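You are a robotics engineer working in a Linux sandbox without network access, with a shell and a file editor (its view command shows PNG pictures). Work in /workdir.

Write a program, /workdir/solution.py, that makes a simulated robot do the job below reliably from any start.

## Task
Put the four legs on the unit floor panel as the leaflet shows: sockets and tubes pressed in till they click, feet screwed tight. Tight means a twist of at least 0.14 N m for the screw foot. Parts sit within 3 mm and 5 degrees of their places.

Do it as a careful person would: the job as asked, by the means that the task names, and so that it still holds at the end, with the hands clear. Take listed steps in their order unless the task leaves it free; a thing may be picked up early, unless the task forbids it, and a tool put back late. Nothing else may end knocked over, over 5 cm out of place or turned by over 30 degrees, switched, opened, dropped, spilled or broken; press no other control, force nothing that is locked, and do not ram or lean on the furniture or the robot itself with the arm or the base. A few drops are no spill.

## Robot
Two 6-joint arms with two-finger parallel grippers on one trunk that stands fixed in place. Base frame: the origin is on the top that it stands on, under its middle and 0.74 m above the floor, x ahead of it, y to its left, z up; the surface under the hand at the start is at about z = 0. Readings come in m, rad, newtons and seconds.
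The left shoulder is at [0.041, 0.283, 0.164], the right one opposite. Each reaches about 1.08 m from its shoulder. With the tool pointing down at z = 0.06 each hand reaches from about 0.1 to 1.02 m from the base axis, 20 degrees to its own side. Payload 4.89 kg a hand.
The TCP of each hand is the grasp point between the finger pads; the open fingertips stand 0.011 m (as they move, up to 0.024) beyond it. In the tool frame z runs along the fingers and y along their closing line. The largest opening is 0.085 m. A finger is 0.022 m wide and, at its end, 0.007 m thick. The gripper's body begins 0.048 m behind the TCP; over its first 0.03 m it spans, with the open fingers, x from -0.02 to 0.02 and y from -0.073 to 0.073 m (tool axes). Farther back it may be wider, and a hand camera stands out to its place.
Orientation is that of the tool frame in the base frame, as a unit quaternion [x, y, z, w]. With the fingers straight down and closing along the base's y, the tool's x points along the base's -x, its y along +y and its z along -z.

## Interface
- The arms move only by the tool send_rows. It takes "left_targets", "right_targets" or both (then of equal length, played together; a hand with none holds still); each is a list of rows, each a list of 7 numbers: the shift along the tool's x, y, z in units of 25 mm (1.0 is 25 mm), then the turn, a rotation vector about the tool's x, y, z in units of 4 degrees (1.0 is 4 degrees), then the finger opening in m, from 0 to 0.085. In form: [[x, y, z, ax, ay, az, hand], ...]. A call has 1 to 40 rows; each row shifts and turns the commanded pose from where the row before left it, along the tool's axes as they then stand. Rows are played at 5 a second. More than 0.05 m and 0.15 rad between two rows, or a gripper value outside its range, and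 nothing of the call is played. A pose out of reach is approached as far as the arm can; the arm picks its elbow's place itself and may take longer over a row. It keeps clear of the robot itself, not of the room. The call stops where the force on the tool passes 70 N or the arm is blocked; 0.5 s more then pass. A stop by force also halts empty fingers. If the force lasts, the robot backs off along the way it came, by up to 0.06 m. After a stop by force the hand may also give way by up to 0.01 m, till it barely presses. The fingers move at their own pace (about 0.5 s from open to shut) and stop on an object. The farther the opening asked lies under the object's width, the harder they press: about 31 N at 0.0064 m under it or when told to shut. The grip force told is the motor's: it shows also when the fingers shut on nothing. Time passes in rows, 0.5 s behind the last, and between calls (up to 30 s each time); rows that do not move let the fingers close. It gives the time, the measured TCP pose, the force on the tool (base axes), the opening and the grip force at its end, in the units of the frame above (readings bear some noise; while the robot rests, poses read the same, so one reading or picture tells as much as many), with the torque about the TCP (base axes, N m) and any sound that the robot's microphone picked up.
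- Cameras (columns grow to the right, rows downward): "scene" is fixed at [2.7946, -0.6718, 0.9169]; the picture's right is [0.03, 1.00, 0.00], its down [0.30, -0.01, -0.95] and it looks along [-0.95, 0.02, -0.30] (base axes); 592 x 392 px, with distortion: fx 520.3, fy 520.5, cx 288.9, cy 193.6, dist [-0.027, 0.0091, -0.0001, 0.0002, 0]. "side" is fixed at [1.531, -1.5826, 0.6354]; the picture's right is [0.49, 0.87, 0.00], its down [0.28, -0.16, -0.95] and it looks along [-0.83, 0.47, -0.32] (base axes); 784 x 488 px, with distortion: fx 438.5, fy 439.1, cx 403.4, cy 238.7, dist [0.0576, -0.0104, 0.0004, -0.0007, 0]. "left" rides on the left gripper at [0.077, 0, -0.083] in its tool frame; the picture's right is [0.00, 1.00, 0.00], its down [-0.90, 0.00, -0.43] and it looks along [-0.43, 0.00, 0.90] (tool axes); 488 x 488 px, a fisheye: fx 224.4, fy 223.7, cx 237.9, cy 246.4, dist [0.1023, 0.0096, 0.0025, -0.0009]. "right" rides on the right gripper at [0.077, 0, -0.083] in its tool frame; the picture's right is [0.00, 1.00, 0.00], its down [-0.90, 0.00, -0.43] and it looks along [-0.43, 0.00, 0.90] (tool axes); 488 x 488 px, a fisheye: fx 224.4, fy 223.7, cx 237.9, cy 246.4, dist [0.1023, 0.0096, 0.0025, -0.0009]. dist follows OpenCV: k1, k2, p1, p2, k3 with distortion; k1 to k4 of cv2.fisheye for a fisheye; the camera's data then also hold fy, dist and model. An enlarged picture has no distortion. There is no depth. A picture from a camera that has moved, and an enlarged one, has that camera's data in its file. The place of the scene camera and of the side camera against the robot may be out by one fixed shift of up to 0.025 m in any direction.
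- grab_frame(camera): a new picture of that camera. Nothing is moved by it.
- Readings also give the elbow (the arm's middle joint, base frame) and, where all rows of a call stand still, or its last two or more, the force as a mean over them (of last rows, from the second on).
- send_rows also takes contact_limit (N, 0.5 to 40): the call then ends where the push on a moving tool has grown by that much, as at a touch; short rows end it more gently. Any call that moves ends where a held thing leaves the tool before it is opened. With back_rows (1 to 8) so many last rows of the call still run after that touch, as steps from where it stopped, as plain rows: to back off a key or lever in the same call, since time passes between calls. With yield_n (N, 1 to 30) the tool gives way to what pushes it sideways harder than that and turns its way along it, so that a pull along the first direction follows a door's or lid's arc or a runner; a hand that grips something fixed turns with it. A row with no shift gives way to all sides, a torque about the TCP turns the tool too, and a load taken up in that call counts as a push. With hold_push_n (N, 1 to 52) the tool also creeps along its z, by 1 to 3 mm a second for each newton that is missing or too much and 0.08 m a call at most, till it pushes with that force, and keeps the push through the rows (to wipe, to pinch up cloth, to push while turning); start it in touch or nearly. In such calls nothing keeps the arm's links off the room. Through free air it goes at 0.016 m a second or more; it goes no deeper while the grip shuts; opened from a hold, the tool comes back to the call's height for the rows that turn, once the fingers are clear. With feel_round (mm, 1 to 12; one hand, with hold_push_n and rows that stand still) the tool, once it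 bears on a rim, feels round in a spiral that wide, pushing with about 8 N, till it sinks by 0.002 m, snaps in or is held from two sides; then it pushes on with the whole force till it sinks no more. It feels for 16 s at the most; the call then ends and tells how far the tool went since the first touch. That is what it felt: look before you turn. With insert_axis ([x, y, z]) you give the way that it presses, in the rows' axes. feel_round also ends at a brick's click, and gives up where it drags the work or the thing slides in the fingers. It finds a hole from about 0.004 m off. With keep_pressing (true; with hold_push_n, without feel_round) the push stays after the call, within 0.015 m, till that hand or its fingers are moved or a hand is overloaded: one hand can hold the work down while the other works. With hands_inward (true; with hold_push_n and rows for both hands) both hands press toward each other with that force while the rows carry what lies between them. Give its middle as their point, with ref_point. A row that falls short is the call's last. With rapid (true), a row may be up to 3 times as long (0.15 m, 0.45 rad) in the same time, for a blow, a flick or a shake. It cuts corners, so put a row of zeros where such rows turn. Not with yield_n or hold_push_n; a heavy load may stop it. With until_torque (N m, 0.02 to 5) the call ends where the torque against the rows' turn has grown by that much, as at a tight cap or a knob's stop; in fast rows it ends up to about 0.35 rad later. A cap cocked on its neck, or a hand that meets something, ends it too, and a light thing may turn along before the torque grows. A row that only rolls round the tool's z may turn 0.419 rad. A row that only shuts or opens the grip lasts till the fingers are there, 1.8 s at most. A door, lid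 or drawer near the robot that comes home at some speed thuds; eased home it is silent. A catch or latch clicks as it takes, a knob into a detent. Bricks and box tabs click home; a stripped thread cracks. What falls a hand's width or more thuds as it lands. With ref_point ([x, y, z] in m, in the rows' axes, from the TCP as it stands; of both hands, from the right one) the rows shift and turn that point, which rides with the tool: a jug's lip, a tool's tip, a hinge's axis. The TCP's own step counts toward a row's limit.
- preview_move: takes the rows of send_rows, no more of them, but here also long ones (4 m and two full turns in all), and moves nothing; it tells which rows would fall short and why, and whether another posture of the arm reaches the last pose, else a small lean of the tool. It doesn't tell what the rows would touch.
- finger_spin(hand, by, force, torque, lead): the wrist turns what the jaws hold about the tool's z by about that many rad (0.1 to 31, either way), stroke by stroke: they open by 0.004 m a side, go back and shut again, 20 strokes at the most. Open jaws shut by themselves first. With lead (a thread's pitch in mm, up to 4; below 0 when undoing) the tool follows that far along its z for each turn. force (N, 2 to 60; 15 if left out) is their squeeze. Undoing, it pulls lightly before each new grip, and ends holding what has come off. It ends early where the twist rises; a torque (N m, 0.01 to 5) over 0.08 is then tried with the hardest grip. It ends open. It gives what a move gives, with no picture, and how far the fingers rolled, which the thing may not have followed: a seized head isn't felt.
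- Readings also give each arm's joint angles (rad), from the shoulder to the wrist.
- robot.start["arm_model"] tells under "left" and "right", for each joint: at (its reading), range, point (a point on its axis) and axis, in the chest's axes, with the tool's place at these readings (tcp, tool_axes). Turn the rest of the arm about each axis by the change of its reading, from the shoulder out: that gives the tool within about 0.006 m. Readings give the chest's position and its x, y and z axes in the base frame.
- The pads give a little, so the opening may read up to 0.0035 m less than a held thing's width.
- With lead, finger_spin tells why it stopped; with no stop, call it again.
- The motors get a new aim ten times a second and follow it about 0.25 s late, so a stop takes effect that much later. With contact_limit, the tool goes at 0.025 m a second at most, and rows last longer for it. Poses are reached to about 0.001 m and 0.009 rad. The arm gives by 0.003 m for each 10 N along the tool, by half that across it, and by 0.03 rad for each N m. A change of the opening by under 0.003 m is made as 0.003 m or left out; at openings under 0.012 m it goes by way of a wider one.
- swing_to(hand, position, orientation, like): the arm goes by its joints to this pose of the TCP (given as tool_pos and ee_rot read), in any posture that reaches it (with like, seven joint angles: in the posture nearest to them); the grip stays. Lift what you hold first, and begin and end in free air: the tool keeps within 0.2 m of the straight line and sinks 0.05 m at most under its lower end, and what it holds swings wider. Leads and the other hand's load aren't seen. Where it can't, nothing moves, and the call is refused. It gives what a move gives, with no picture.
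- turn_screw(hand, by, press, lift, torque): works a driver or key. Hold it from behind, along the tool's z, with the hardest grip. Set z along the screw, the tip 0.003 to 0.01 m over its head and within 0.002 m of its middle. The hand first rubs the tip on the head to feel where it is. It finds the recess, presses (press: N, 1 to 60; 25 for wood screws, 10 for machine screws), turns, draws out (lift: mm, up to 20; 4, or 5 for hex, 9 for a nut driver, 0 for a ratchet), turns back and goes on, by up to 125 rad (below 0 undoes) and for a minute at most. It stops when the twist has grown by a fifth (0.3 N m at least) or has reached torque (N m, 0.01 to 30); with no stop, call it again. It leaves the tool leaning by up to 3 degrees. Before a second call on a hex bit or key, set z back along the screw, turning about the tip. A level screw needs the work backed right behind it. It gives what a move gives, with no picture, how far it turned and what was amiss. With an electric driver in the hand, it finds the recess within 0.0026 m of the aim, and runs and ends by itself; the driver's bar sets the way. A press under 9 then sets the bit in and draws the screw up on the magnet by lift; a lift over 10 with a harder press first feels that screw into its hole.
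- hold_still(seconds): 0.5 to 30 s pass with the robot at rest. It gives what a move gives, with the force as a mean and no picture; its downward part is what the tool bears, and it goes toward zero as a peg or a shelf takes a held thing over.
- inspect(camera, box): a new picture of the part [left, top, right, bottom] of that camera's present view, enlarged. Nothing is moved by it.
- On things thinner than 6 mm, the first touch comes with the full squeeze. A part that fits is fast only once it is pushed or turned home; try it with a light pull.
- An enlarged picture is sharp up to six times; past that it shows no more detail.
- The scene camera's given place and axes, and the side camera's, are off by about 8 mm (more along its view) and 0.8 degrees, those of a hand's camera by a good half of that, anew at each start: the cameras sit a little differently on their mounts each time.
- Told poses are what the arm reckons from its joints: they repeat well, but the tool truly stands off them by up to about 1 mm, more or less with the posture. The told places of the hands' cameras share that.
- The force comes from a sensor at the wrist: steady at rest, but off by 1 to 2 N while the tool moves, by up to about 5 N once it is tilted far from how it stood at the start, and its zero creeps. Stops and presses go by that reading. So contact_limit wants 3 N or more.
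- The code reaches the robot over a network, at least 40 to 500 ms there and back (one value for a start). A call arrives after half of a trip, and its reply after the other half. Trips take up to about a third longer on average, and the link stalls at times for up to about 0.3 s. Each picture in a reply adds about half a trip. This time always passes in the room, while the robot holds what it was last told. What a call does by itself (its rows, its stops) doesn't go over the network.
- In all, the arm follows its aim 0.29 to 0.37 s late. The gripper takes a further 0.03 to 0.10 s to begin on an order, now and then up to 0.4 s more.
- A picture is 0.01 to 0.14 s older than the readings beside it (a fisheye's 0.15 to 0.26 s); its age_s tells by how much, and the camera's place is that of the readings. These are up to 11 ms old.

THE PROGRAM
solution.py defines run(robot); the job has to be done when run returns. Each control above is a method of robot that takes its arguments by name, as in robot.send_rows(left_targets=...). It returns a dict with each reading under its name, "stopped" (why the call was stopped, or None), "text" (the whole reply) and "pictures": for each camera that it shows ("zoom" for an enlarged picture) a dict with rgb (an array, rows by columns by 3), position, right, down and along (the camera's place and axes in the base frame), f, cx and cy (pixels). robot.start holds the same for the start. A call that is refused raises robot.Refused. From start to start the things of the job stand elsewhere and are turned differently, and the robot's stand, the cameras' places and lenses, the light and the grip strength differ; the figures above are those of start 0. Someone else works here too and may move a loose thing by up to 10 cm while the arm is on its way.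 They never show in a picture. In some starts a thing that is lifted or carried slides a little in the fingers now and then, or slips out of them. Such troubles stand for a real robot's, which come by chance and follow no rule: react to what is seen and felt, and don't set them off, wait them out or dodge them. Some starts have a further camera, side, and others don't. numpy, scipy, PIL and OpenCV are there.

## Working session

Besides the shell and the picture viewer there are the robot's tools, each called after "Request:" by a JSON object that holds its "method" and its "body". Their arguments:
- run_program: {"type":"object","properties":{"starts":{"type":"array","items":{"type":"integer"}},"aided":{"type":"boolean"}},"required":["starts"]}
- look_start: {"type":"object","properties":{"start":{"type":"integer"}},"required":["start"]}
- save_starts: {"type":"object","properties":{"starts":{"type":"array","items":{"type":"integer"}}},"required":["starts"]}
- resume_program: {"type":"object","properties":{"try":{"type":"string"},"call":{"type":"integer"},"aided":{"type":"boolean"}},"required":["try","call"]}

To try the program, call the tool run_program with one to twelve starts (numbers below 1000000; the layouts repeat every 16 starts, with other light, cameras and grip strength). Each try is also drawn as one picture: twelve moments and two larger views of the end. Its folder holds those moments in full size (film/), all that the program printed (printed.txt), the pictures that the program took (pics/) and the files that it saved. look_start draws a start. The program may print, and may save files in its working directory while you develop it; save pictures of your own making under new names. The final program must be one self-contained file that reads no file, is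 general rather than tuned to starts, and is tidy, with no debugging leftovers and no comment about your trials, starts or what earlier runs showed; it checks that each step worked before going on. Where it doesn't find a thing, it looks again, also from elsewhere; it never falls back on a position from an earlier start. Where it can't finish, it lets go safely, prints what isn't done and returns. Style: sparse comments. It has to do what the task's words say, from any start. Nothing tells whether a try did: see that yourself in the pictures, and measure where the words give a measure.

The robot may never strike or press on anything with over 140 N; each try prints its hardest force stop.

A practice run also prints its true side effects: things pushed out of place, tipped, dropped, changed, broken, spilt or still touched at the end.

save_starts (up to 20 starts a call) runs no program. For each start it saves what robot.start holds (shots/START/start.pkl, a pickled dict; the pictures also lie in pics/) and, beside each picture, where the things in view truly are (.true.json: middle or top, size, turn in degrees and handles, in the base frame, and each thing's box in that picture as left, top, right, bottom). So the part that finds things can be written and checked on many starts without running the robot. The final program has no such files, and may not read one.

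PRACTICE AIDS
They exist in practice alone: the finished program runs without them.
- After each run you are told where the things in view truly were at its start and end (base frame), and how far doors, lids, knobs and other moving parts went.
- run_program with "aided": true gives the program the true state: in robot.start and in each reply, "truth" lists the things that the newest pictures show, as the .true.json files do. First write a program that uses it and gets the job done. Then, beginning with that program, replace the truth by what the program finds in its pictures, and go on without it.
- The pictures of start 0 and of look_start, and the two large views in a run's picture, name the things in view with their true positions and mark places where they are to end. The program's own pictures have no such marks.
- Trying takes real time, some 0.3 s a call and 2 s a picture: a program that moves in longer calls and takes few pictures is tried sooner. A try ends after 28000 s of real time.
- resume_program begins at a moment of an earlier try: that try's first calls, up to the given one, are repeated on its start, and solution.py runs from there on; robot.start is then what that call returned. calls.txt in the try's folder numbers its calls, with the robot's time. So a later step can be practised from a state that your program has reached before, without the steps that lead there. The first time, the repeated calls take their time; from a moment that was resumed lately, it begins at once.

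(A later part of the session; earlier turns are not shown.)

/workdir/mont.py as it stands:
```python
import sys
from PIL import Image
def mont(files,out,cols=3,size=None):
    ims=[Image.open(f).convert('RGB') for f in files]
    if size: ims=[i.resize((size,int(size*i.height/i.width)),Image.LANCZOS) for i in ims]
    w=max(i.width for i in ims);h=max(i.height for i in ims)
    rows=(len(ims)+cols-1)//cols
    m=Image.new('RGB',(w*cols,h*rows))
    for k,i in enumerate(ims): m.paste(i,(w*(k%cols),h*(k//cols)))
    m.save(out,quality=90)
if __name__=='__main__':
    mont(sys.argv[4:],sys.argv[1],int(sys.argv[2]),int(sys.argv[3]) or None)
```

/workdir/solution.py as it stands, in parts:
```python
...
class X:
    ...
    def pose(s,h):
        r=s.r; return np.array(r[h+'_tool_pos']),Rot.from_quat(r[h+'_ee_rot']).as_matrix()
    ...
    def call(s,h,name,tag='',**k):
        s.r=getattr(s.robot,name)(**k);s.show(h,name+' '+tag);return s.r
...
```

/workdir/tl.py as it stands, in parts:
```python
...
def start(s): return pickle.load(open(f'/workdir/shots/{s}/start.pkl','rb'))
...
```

```bash
mkdir -p /workdir/src; cd /workdir; cat > src/a_geometry.py <<'E'
"""Fits the four legs (socket, tube, screw foot) to the unit floor panel.

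A tool pose is [x, y, z, yaw, pitch, roll]; with all angles zero the fingers point down and
the hand's camera is on the robot's side of them.
"""
import itertools
from dataclasses import dataclass

import cv2
import numpy as np
from scipy import ndimage
from scipy.spatial.distance import cdist
from scipy.spatial.transform import Rotation

UP = np.array([0.0, 0.0, 1.0])
FLAT = np.array([1.0, 1.0, 0.0])


def unit(v):
    return v / (np.linalg.norm(v, axis=-1, keepdims=True) + 1e-12)


def dot(a, b):
    return np.sum(a * b, axis=-1)


def heading(angle):
    return np.stack([np.cos(angle), np.sin(angle), np.zeros_like(angle)], -1)


def turned(vectors, angle):
    return Rotation.from_rotvec(angle * UP).apply(vectors)


def wrapped(angle):
    return (angle + np.pi) % (2 * np.pi) - np.pi


def tool_axes(pose):
    return Rotation.from_euler("ZYX", np.asarray(pose)[..., 3:] * [1, -1, 1]).as_matrix() * [-1, 1, -1]


def shifted(pose, by):
    return pose + np.r_[by, 0, 0, 0]


def balls(points, radius):
    return np.c_[np.reshape(points, (-1, 3)), np.full(np.size(points) // 3, radius)]


# ---------------------------------------------------------------- the arms' shape

MIRROR = {"right": np.array([1.0, 1.0, 1.0]), "left": np.array([1.0, -1.0, 1.0])}
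SHOULDER = np.array([0.06, -0.42, 0.164])
UPPER_ARM, FOREARM, WRIST_ASIDE, WRIST_AHEAD, HAND = 0.425, 0.392, 0.134, 0.1, 0.242
JOINTS_FROM = np.array([-2.8, -1.5, 0.2, -1.0, 0.3, -2.95])
JOINTS_TO = np.array([2.8, 1.7, 2.7, 4.6, 2.8, 2.95])
MAST = balls(np.linspace([0.01, 0, 0.0], [-0.16, 0, 0.77], 40), 0.03)
WIDE_OPEN = 0.085


def joint_angles(hand, poses):
    """Elbow-up joint angles of tool poses; NaN where the arm doesn't reach."""
    poses = np.atleast_2d(poses)
    axes = tool_axes(poses)
    x, z = axes[:, :, 0] * MIRROR[hand], axes[:, :, 2] * MIRROR[hand]
    wrist = poses[:, :3] * MIRROR[hand] - HAND * z - SHOULDER
    radius = np.hypot(wrist[:, 0], wrist[:, 1])
    with np.errstate(invalid="ignore", divide="ignore"):
        pan = np.arctan2(wrist[:, 1], wrist[:, 0]) - np.arcsin(WRIST_ASIDE / radius)
        ahead, aside = heading(pan), heading(pan + np.pi / 2)
        link = unit(np.cross(z, aside))
        out, high = dot(wrist - WRIST_AHEAD * link, ahead), dot(wrist - WRIST_AHEAD * link, UP)
        elbow = np.arccos((out**2 + high**2 - UPPER_ARM**2 - FOREARM**2) / (2 * UPPER_ARM * FOREARM))
        lift = np.arctan2(out, high) - np.arctan2(FOREARM * np.sin(elbow), UPPER_ARM + FOREARM * np.cos(elbow))
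        bend = lift + elbow - np.arctan2(-link[:, 2], dot(link, ahead))
        spin = np.arctan2(-dot(x, np.cross(z, link)), -dot(x, link))
        q = np.stack([pan, lift, elbow, bend, np.arccos(dot(z, aside)), spin], 1)
    q[~np.all((q > JOINTS_FROM) & (q < JOINTS_TO), 1) | (radius < WRIST_ASIDE + 0.015)] = np.nan
    return q


def skeleton(hand, q):
    """The links (two ends and a radius each), the TCP and the tool's axes at joint angles."""
    q = np.atleast_2d(q)
    aside = heading(q[:, 0] + np.pi / 2)

    def way(angle):
        return np.sin(angle)[:, None] * heading(q[:, 0]) + np.cos(angle)[:, None] * UP

    shoulder = SHOULDER + 0 * aside
    elbow = shoulder + UPPER_ARM * way(q[:, 1])
    end = elbow + FOREARM * way(q[:, 1] + q[:, 2])
    link = way(q[:, 1] + q[:, 2] - q[:, 3] + np.pi / 2)
    wrist = end + WRIST_ASIDE * aside + WRIST_AHEAD * link
    z = np.cross(aside, link) * np.sin(q[:, 4:5]) + aside * np.cos(q[:, 4:5])
    x = -link * np.cos(q[:, 5:]) - np.cross(z, link) * np.sin(q[:, 5:])
    links = [(shoulder + 0.04 * aside, shoulder + 0.16 * aside, 0.06, 5),
             (shoulder + 0.138 * aside, elbow + 0.138 * aside, 0.052, 16),
             (elbow + 0.01 * aside, elbow + 0.147 * aside, 0.058, 5),
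             (elbow, end, 0.04, 14),
             (end - 0.013 * aside, end + WRIST_ASIDE * aside, 0.042, 6),
             (wrist - 0.11 * link, wrist, 0.042, 5),
             (wrist - 0.02 * z, wrist + 0.135 * z, 0.043, 7)]
    m = MIRROR[hand]
    return ([(a * m, b * m, r, n) for a, b, r, n in links], (wrist + HAND * z) * m,
            np.stack([x * m, np.cross(z * m, x * m), z * m], -1))


def gripper_balls(opening):
    """Fingers, linkage and camera in the tool's frame."""
    pad, tip = opening / 2 + 0.005, 0.017 - 0.002 * (opening / 0.04) ** 2.3
    side = np.vstack([balls([[x, pad, z] for x in (-0.006, 0.006) for z in np.linspace(tip, tip - 0.03, 5)], 0.006),
                      balls([[x, pad + 0.008, tip - 0.042] for x in (-0.007, 0.007)], 0.012),
                      balls([[0, 0.7 * pad + 0.022, -0.055], [0, 0.4 * pad + 0.035, -0.08], [0, 0.02, -0.068]], 0.02)])
    return np.vstack([side, side * [1, -1, 1, 1], [[0.08, 0, -0.098, 0.026], [0.05, 0, -0.12, 0.025]]])


def arm_balls(hand, q, carried):
    """The arm and what rides on its tool as balls: one array of [x, y, z, radius] for each q."""
    links, tcp, axes = skeleton(hand, q)
    centres = [np.linspace(a, b, n, axis=1) for a, b, _, n in links]
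    centres.append(tcp[:, None] + np.einsum("nij,kj->nki", axes, carried[:, :3]))
    radii = np.concatenate([np.full(n, r) for _, _, r, n in links] + [carried[:, 3]])
    return np.dstack([np.concatenate(centres, 1), np.tile(radii, (len(tcp), 1))])


def gaps(bodies, obstacles):
    """The narrowest gap between each body and the obstacles."""
    return np.array([(cdist(b[:, :3], obstacles[:, :3]) - obstacles[:, 3] - b[:, 3:]).min() for b in bodies])
E
cat > t7.py <<'E'
exec(open('src/a_geometry.py').read())
from tl import start
err=[]
for s in range(32):
    r=start(s)
    for h in('left','right'):
        q=np.delete(r[h+'_joint angles'],2)
        _,p,R=skeleton(h,q)
        Rm=Rotation.from_quat(r[h+'_ee_rot']).as_matrix()
        e=Rotation.from_matrix(Rm*[-1,1,-1]).as_euler('ZYX')*[1,-1,1]
        qi=joint_angles(h,np.r_[r[h+'_tool_pos'],e])[0]
        err.append([np.abs(p[0]-r[h+'_tool_pos']).max(),np.abs(R[0]-Rm).max(),np.abs(qi-q).max()])
print(np.round(np.sort(np.array(err),0)[-3:],4))
rng=np.random.default_rng(0)
P=rng.uniform([.3,-.3,0,-3,-1,-1],[.7,.3,.4,3,1,1],(500,6))
for h in('left','right'):
    q=joint_angles(h,P);ok=~np.isnan(q[:,0]);_,p,R=skeleton(h,q[ok]);print(ok.sum(),np.abs(p-P[ok,:3]).max(),np.abs(R-tool_axes(P[ok])).max())
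for o in (0,.042,.054,.075,.085): print(o,gripper_balls(o)[0,2]+.006)
E
python3 t7.py
```

```text
[[9.0000e-04 2.2000e-03 2.1000e-03]
 [9.0000e-04 2.4000e-03 2.2000e-03]
 [1.0000e-03 3.0000e-03 3.5777e+00]]
407 2.3425705819590803e-13 6.661338147750939e-16
397 2.504663143554353e-13 7.771561172376096e-16
0 0.023
0.042 0.020762487946593598
0.054 0.01901160959120017
0.075 0.014509506742921592
0.085 0.01167715545586789
```

```bash
cd /workdir; sed -i 's/pan = np.arctan2(wrist\[:, 1\], wrist\[:, 0\]) - np.arcsin(WRIST_ASIDE \/ radius)/pan = wrapped(np.arctan2(wrist[:, 1], wrist[:, 0]) - np.arcsin(WRIST_ASIDE \/ radius))/' src/a_geometry.py
cat > src/c_arm.py <<'E'


# ---------------------------------------------------------------- moving an arm

class Trouble(Exception):
    """A step didn't go as planned."""


def pose_of(position, axes):
    return np.r_[position, Rotation.from_matrix(axes * [-1, 1, -1]).as_euler("ZYX") * [1, -1, 1]]


def steps(tcp, axes):
    """Shifts and turns from each pose to the next, in the tool's axes."""
    shift = np.einsum("nji,nj->ni", axes[:-1], np.diff(tcp, axis=0))
    return shift, Rotation.from_matrix(axes[:-1].transpose(0, 2, 1) @ axes[1:]).as_rotvec()


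def sampled(hand, curve, stride):
    """Joint angles along curve(t), t from 0 to 1, one for each row of a call."""
    rough = curve(np.linspace(0, 1, 13)[:, None])
    if np.isnan(rough).any():
        return rough
    shift, turn = steps(*skeleton(hand, rough)[1:])
    rows = 12 * max(np.linalg.norm(shift, axis=1).max() / stride, np.linalg.norm(turn, axis=1).max() / 0.12)
    return curve(np.linspace(0, 1, int(rows) + 2)[:, None])


def arc(hand, start, goal, stride=0.035):
    return sampled(hand, lambda t: start + t * (goal - start), stride)


def line(hand, start, goal, stride=0.025):
    change = goal - start
    pan, *_, spin = np.nan_to_num(np.diff(joint_angles(hand, [start, goal]), axis=0)[0])
    yaw = (pan - spin) * MIRROR[hand][1]
    change[3] = yaw + wrapped(change[3] - yaw)
    return sampled(hand, lambda t: joint_angles(hand, start + t * change), stride)


class Arm:
    def __init__(self, robot, hand):
        self.robot, self.hand = robot, hand
        self.opening = WIDE_OPEN
        self.read(robot.start)

    def read(self, reply):
        self.position = np.array(reply[self.hand + "_tool_pos"])
        self.axes = Rotation.from_quat(reply[self.hand + "_ee_rot"]).as_matrix()
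        self.pose = pose_of(self.position, self.axes)
        self.joints = np.delete(reply[self.hand + "_joint angles"], 2)
        self.width = reply[self.hand + "_gripper_width"]
        self.force = np.array(reply[self.hand + "_force"])
        self.torque = np.array(reply[self.hand + "_ft_torque"])
        self.text, self.stopped = reply["text"], reply["stopped"]

    def send(self, rows, **options):
        rows = [[*map(float, row), self.opening] for row in rows]
        self.read(self.robot.send_rows(**{self.hand + "_targets": rows}, **options))
        if (self.stopped and not options) or any(word in self.text for word in ("out of reach", "leant on", "left the tool")):
            raise Trouble(f"the {self.hand} arm didn't get there: {self.stopped or self.text.splitlines()[-1]}")

    def rows(self, path):
        _, tcp, axes = skeleton(self.hand, path[1:])
        shift, turn = steps(np.vstack([self.position, tcp]), np.concatenate([[self.axes], axes]))
        return np.c_[shift / 0.025, np.degrees(turn) / 4]

    def follow(self, path, **options):
        if np.isnan(path).any():
            raise Trouble(f"out of the {self.hand} arm's reach")
        rows = self.rows(path)
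        for first in range(0, len(rows), 40):
            self.send(rows[first:first + 40], **options)
            if self.stopped:
                break

    def move(self, goal, stride=0.025, **options):
        self.follow(line(self.hand, self.pose, goal, stride), **options)

    def wait(self, rows=1, **options):
        self.send(np.zeros((rows, 6)), **options)

    def stand_up(self):
        """Lifts the hand and draws the upper arm back, elbow up, without turning the shoulder."""
        pan, lift, elbow, _, _, spin = self.joints
        if np.abs(joint_angles(self.hand, self.pose) - self.joints).max() < 0.1:
            lift = min(lift, -0.2)
            self.move(shifted(self.pose, max(0.4 - self.position[2], 0) * UP))
            self.follow(arc(self.hand, self.joints, np.array([pan, lift, 1.2 - lift, 1.2, np.pi / 2, spin])))
            return
        for lift, elbow in (-0.7, 0.9), (-0.7, 1.6):
            goal = np.array([pan, lift, elbow, lift + elbow, np.pi / 2, spin])
            for q in np.linspace(self.joints, goal, 4)[1:]:
                _, tcp, axes = skeleton(self.hand, q)
                self.read(self.robot.swing_to(hand=self.hand, position=tcp[0].tolist(), like=np.insert(q, 2, 0).tolist(),
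                                              orientation=Rotation.from_matrix(axes[0]).as_quat().tolist()))


def aimed(hand, wrist, target):
    """Joint angles that keep the wrist where it is and point the fingers at the target."""
    way = unit(target - wrist)
    yaw, pitch = np.arctan2(way[1], way[0]), np.arccos(-way[2])
    tcp = wrist + HAND * way
    q = joint_angles(hand, [[*tcp, yaw, pitch, 0], [*tcp, yaw + np.pi, -pitch, 0]])
    return q[np.argmin(np.nan_to_num(np.abs(q[:, 5]), nan=9))]
E
cat > e7.py <<'E'
def run(robot):
    arms=[Arm(robot,h) for h in('left','right')]
    for a in arms:
        a.stand_up();print(a.hand,a.joints,a.position)
    for a in arms:
        home=a.joints.copy();wrist=a.position-HAND*a.axes[:,2]
        m=MIRROR[a.hand]
        for T in([0.15,-0.3,0],[0.15,0.15,0],[0.6,0.15,0],[0.65,-0.35,0]):
            q=aimed(a.hand,wrist,np.array(T)*m)
            if np.isnan(q).any(): print('skip',T);continue
            p=arc(a.hand,a.joints,q)
            try: a.follow(p);a.wait()
            except Trouble as e: print(e);continue
            print(np.round(a.joints,2),np.abs(a.joints-q).max().round(3))
            robot.grab_frame(camera=a.hand)
        a.follow(arc(a.hand,a.joints,home))
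E
cat src/a_geometry.py src/c_arm.py e7.py > solution.py
```

```text
(no output)
```

Request:
{"method": "run_program", "body": {"starts": [24,13], "aided": true}}

```text
start 24: the program ran to its end; ended at 62 s after 34 calls; force stops 0; side effects: none; picture: runs/014_start24/film.png
truly, at the start (base frame, m): unit floor panel middle [0.543, -0.056, 0.009], turned 134.0 degrees; leg socket middle [0.742, -0.381, 0.032], turned 138.0 degrees; leg tube middle [0.87, -0.24, 0.059], turned 138.0 degrees; screw foot middle [0.31, 0.046, 0.037], turned 133.0 degrees; leg socket middle [0.668, -0.314, 0.032], turned 138.0 degrees; leg tube middle [0.448, 0.176, 0.059], turned 133.0 degrees; screw foot middle [0.242, 0.118, 0.037], turned 133.0 degrees; leg socket middle [0.804, -0.313, 0.032], turned 138.0 degrees; leg tube middle [0.795, -0.173, 0.059], turned 138.0 degrees; screw foot middle [0.377, 0.109, 0.037], turned 133.0 degrees; leg socket middle [0.73, -0.246, 0.032], turned 138.0 degrees; leg tube middle [0.379, 0.249, 0.059], turned 133.0 degrees; screw foot middle [0.308, 0.181, 0.037], turned 133.0 degrees; unit floor parts board middle [0.348, 0.151, 0.023], turned 133.0 degrees
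truly, at the end (base frame, m): unit floor panel middle [0.543, -0.056, 0.009], turned 134.0 degrees; leg socket middle [0.742, -0.381, 0.032], turned 138.0 degrees; leg tube middle [0.87, -0.24, 0.059], turned 138.0 degrees; screw foot middle [0.31, 0.046, 0.037], turned 133.0 degrees; leg socket middle [0.668, -0.314, 0.032], turned 138.0 degrees; leg tube middle [0.448, 0.176, 0.059], turned 133.0 degrees; screw foot middle [0.242, 0.118, 0.037], turned 133.0 degrees; leg socket middle [0.804, -0.313, 0.032], turned 138.0 degrees; leg tube middle [0.795, -0.173, 0.059], turned 138.0 degrees; screw foot middle [0.377, 0.109, 0.037], turned 133.0 degrees; leg socket middle [0.73, -0.246, 0.032], turned 138.0 degrees; leg tube middle [0.379, 0.249, 0.059], turned 133.0 degrees; screw foot middle [0.308, 0.181, 0.037], turned 133.0 degrees
left [-0.171 -0.201  1.4    1.203  1.571 -0.171] [0.4586 0.3525 0.4809]
right [ 2.503 -0.702  1.602  0.901  1.571  2.503] [-0.1269 -0.4482  0.4903]
[-0.17 -0.14  1.24  0.69  1.57 -0.  ] 0.005
[-0.17 -0.13  1.2   0.59  1.08  0.73] 0.007
[-0.17 -0.21  1.43  1.3   0.95 -1.44] 0.003
[-0.17 -0.21  1.48  1.52  1.52 -0.18] 0.002
[ 2.51 -0.67  1.54  0.68  1.94 -1.09] 0.01
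[ 2.5  -0.72  1.66  1.12  2.28  1.28] 0.015
[ 2.5  -0.65  1.5   0.55  2.44 -1.18] 0.008
[ 2.5  -0.57  1.37  0.15  2.1  -0.59] 0.011

start 13: the program ran to its end; ended at 51 s after 30 calls; force stops 0; side effects: none; picture: runs/014_start13/film.png
truly, at the start (base frame, m): unit floor panel middle [0.513, 0.179, 0.009], turned 134.0 degrees; leg socket middle [0.728, -0.082, 0.032], turned 138.0 degrees; leg tube middle [0.856, 0.058, 0.059], turned 138.0 degrees; screw foot middle [0.305, 0.331, 0.037], turned 134.0 degrees; leg socket middle [0.654, -0.015, 0.032], turned 138.0 degrees; leg tube middle [0.441, 0.464, 0.059], turned 134.0 degrees; screw foot middle [0.236, 0.403, 0.037], turned 134.0 degrees; leg socket middle [0.79, -0.014, 0.032], turned 138.0 degrees; leg tube middle [0.782, 0.126, 0.059], turned 138.0 degrees; screw foot middle [0.371, 0.395, 0.037], turned 134.0 degrees; leg socket middle [0.716, 0.053, 0.032], turned 138.0 degrees; leg tube middle [0.372, 0.535, 0.059], turned 134.0 degrees; screw foot middle [0.301, 0.467, 0.037], turned 134.0 degrees; unit floor leaflet middle [0.302, -0.075, 0.133], turned 140.0 degrees
truly, at the end (base frame, m): unit floor panel middle [0.513, 0.179, 0.009], turned 134.0 degrees; leg socket middle [0.728, -0.082, 0.032], turned 138.0 degrees; leg tube middle [0.856, 0.058, 0.059], turned 138.0 degrees; screw foot middle [0.305, 0.331, 0.037], turned 134.0 degrees; leg socket middle [0.654, -0.015, 0.032], turned 138.0 degrees; leg tube middle [0.441, 0.464, 0.059], turned 134.0 degrees; screw foot middle [0.236, 0.403, 0.037], turned 134.0 degrees; leg socket middle [0.79, -0.014, 0.032], turned 138.0 degrees; leg tube middle [0.782, 0.126, 0.059], turned 138.0 degrees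; screw foot middle [0.371, 0.395, 0.037], turned 134.0 degrees; leg socket middle [0.716, 0.053, 0.032], turned 138.0 degrees; leg tube middle [0.372, 0.535, 0.059], turned 134.0 degrees; screw foot middle [0.301, 0.467, 0.037], turned 134.0 degrees
left [-1.272 -0.202  1.401  1.203  1.571 -1.269] [0.3002 0.7445 0.4807]
right [-0.377 -0.295  1.496  1.201  1.573 -0.379] [ 0.4271 -0.4215  0.4703]
[-1.27 -0.1   1.16  0.48  1.59 -0.02] 0.009
[-1.27 -0.03  1.03  0.11  1.47  0.08] 0.001
[-1.27 -0.05  1.06  0.2   1.09  0.41] 0.005
[-1.27 -0.15  1.26  0.75  1.04  0.93] 0.003
[-0.38 -0.24  1.35  0.71  1.56  0.04] 0.003
[-0.38 -0.2   1.27  0.48  1.1   0.59] 0.009
[-0.38 -0.29  1.47  1.12  0.88  1.47] 0.005
[-0.38 -0.31  1.57  1.51  1.37 -0.66] 0.007
```

```bash
cd /workdir; python3 mont.py v/a.jpg 4 400 $(for s in 24 13; do ls runs/014_start$s/pics/*.png | grep -v 000_; done)
```

```text
(no output)
```

View /workdir/v/a.jpg

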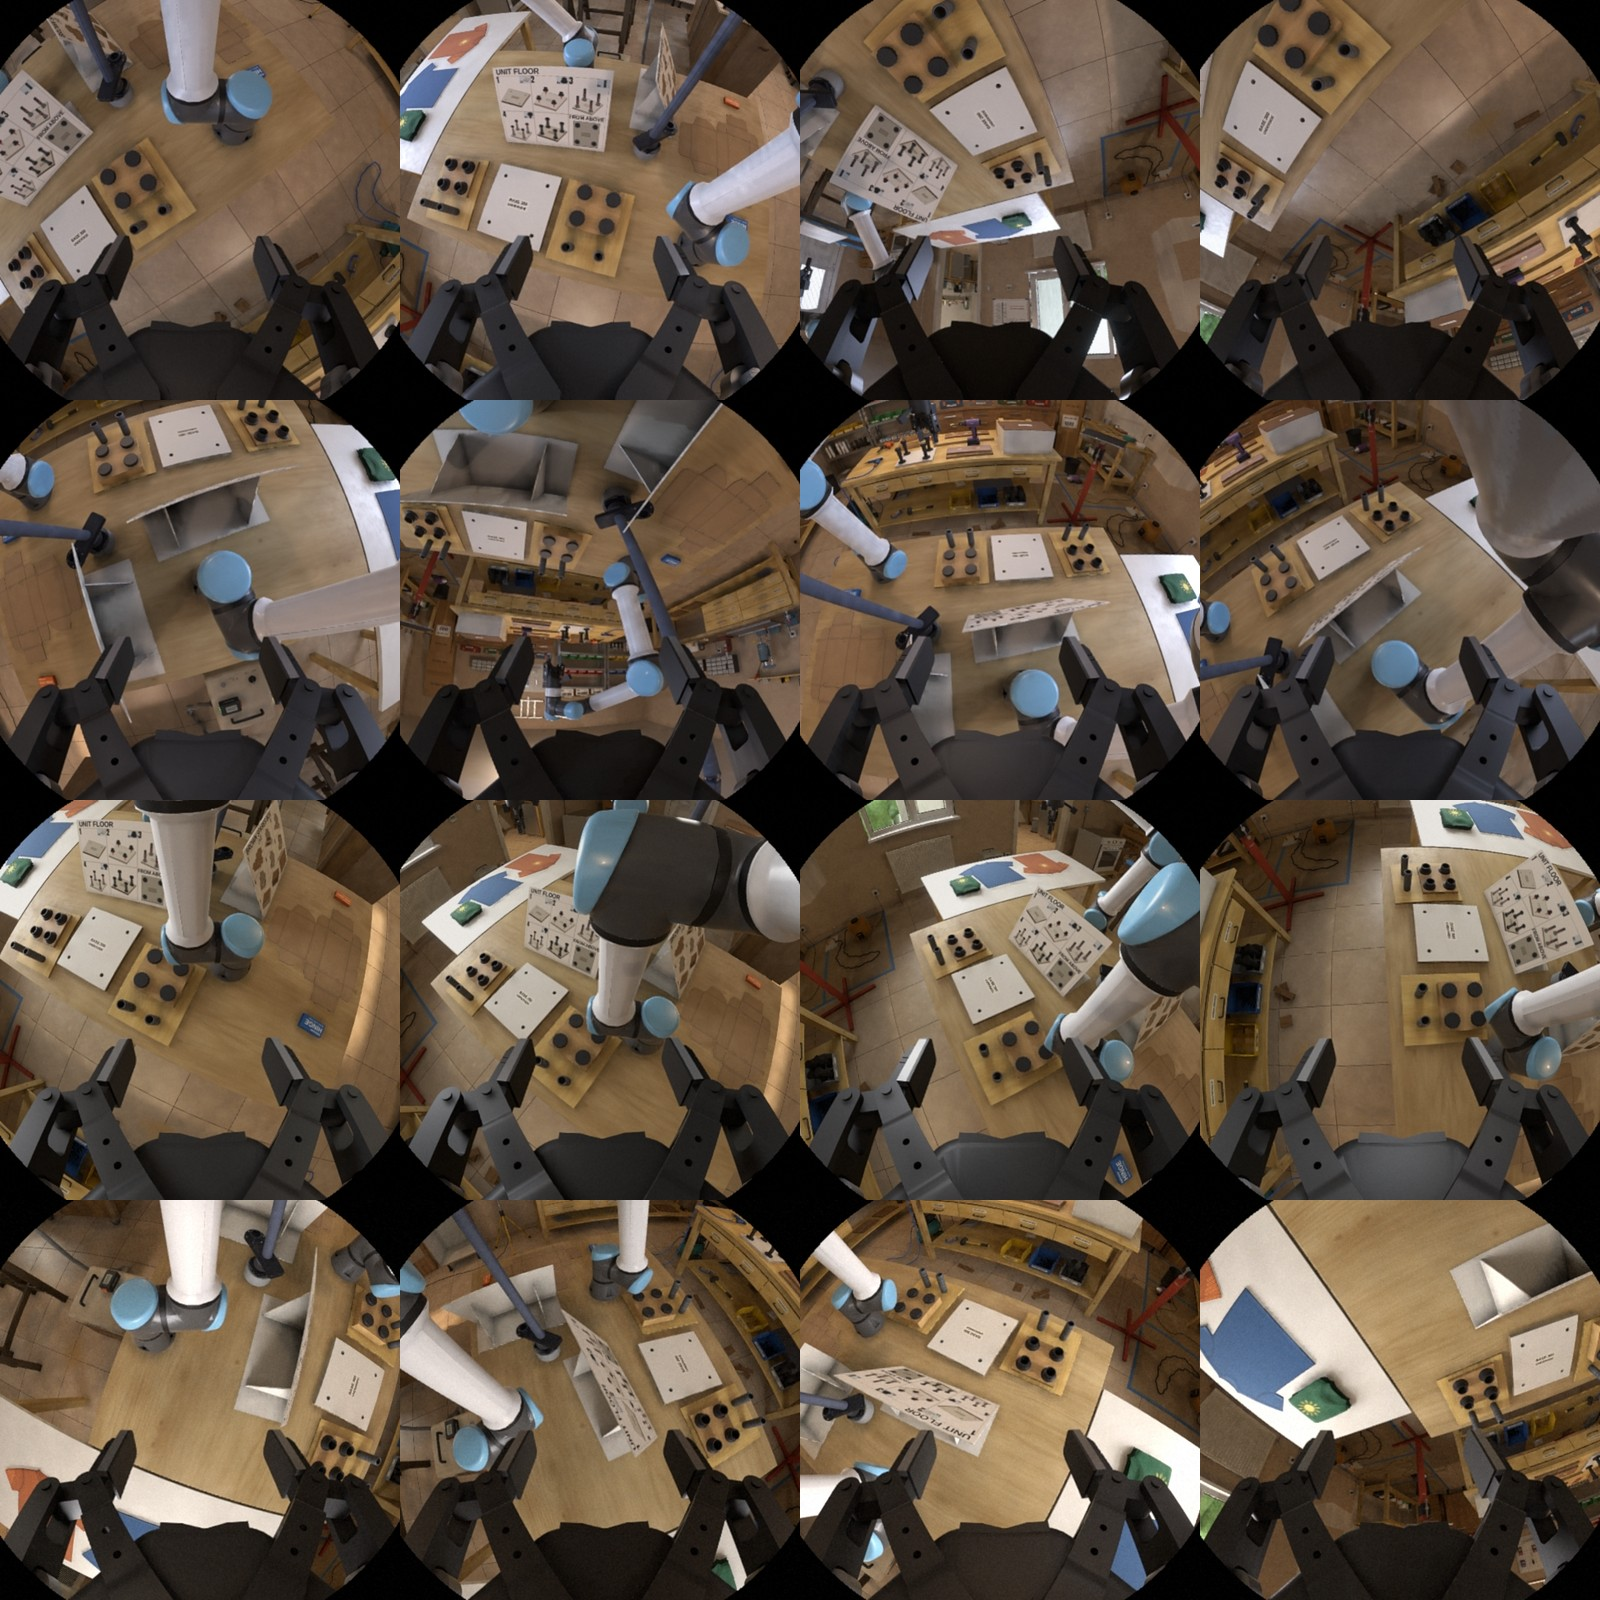

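```bash
cd /workdir; cat > src/d_route.py <<'E'


# ---------------------------------------------------------------- finding a free way

def clearance(hand, q, carried, obstacles):
    """The narrowest gap to the obstacles and the bench at each q; -1 where out of reach."""
    q = np.atleast_2d(q)
    out = np.full(len(q), -1.0)
    reached = ~np.isnan(q[:, 0])
    if reached.any():
        bodies = arm_balls(hand, q[reached], carried)
        out[reached] = np.minimum(gaps(bodies, obstacles), (bodies[..., 2] - bodies[..., 3]).min(1))
    return out


def raised(hand, pose, height):
    """The pose lifted to a height, and drawn in as far as the reach asks."""
    inward = unit((SHOULDER * MIRROR[hand] - pose[:3]) * FLAT)
    poses = np.array([shifted(pose, max(height - pose[2], 0) * UP + by * inward) for by in np.arange(0, 0.3, 0.02)])
    return poses[np.argmax(~np.isnan(joint_angles(hand, poses)[:, 0]))]


def route(hand, start, goal, carried, obstacles, loaded=False):
    """The lowest free way between two poses, as a list of joint paths, or None."""
    stride = 0.02 if loaded else 0.035
    ends = clearance(hand, joint_angles(hand, [start, goal]), carried, obstacles)
    margin = min(0.02, ends.min() - 0.003)

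    def ways():
        yield [line(hand, start, goal, stride)]
        for height in max(start[2], goal[2]) + np.array([0, 0.02, 0.04, 0.07, 0.11, 0.16, 0.22, 0.3]):
            a, b = raised(hand, start, height), raised(hand, goal, height)
            qa, qb = joint_angles(hand, [a, b])
            up, down = line(hand, start, a, stride), line(hand, b, goal, stride)
            yield [up, line(hand, a, b, stride), down]
            yield [up, arc(hand, qa, qb, stride), down]
        folded = [np.array([q[0], -0.6, 1.8, 1.2, np.pi / 2, q[5]]) for q in (qa, qb)]
        yield [up] + [arc(hand, p, q, stride) for p, q in itertools.pairwise([qa, *folded, qb])] + [down]

    if ends.min() < -0.5:
        return None
    for legs in ways():
        path = np.vstack(legs)
        if np.abs(np.diff(path, axis=0)).max() < 0.6 and clearance(hand, path, carried, obstacles).min() > margin:
            return [leg for leg in legs if np.ptp(leg, axis=0).max() > 1e-4]
    return None
E
cat > e8.py <<'E'
def standballs(c,a):
    u,n=heading(a),heading(a-np.pi/2)
    return balls([np.array([c[0],c[1],0])+u*s+n*(0.0965-0.1345*h)+0.265*h*UP for s in np.linspace(-.21,.21,22) for h in np.linspace(0,1,10)]+[np.array([c[0],c[1],0])+u*s+n*(-0.0965+0.0585*h)+0.265*h*UP for s in(-.14,.14) for h in np.linspace(0,1,10)],0.005)
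def run(robot):
    arms=[Arm(robot,h) for h in('left','right')];T={}
    for a in arms: a.stand_up()
    for a in arms:
        home=a.joints.copy();wrist=a.position-HAND*a.axes[:,2]
        m=MIRROR[a.hand]
        for P in([0.15,-0.3,0],[0.15,0.15,0],[0.6,0.15,0],[0.65,-0.35,0]):
            q=aimed(a.hand,wrist,np.array(P)*m)
            if np.isnan(q).any(): print('skip',P);continue
            a.follow(arc(a.hand,a.joints,q));a.wait()
            for t in robot.grab_frame(camera=a.hand)['truth']: T[t['name']]=t
        a.follow(arc(a.hand,a.joints,home))
    lf=T['unit floor leaflet'];pn=np.array(T['unit floor panel']['centre'])*FLAT
    fixed=np.vstack([MAST,standballs(lf['centre'],np.radians(lf['yaw']))])
    G=gripper_balls(WIDE_OPEN)
    for a,b in(arms,arms[::-1]):
        def go(a,b,pose):
            obs=np.vstack([fixed,arm_balls(b.hand,b.joints,G)[0]])
            if clearance(a.hand,joint_angles(a.hand,pose),G,obs)[0]<0.012: return False
            legs=route(a.hand,a.pose,pose,G,obs)
            if legs is None: return False
            for l in legs: a.follow(l)
            return True
        for p in([0.33,-0.68,0.45],[0.22,-0.24,0.55])[b.hand=='right':]:
            if go(b,a,np.r_[p*MIRROR[b.hand],0,0,0]):break
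        else: print('no park')
        for zs,spins in(((0.19,0.24,0.3,0.36,0.42),(-2.4,-0.8,0.8,2.4)),((0.32,0.38,0.45),(1.6,0,-1.6))):
            for z,back in itertools.product(zs,(0,0.05,0.1)):
                p=pn+z*UP+back*unit((SHOULDER*MIRROR[a.hand]-pn)*FLAT)
                q=joint_angles(a.hand,np.r_[p,0,0,0])[0]
                if not np.isnan(q[0]) and go(a,b,np.r_[p,(q[0]-spins[0])*MIRROR[a.hand][1],0,0]): break
            else: print('no station',a.hand);continue
            print(a.hand,np.round(p,2))
            q=a.joints.copy()
            for s in spins:
                q[5]=s;a.follow(arc(a.hand,a.joints,q));a.wait();robot.grab_frame(camera=a.hand)
E
cat src/a_geometry.py src/c_arm.py src/d_route.py e8.py > solution.py
```

```text
(no output)
```

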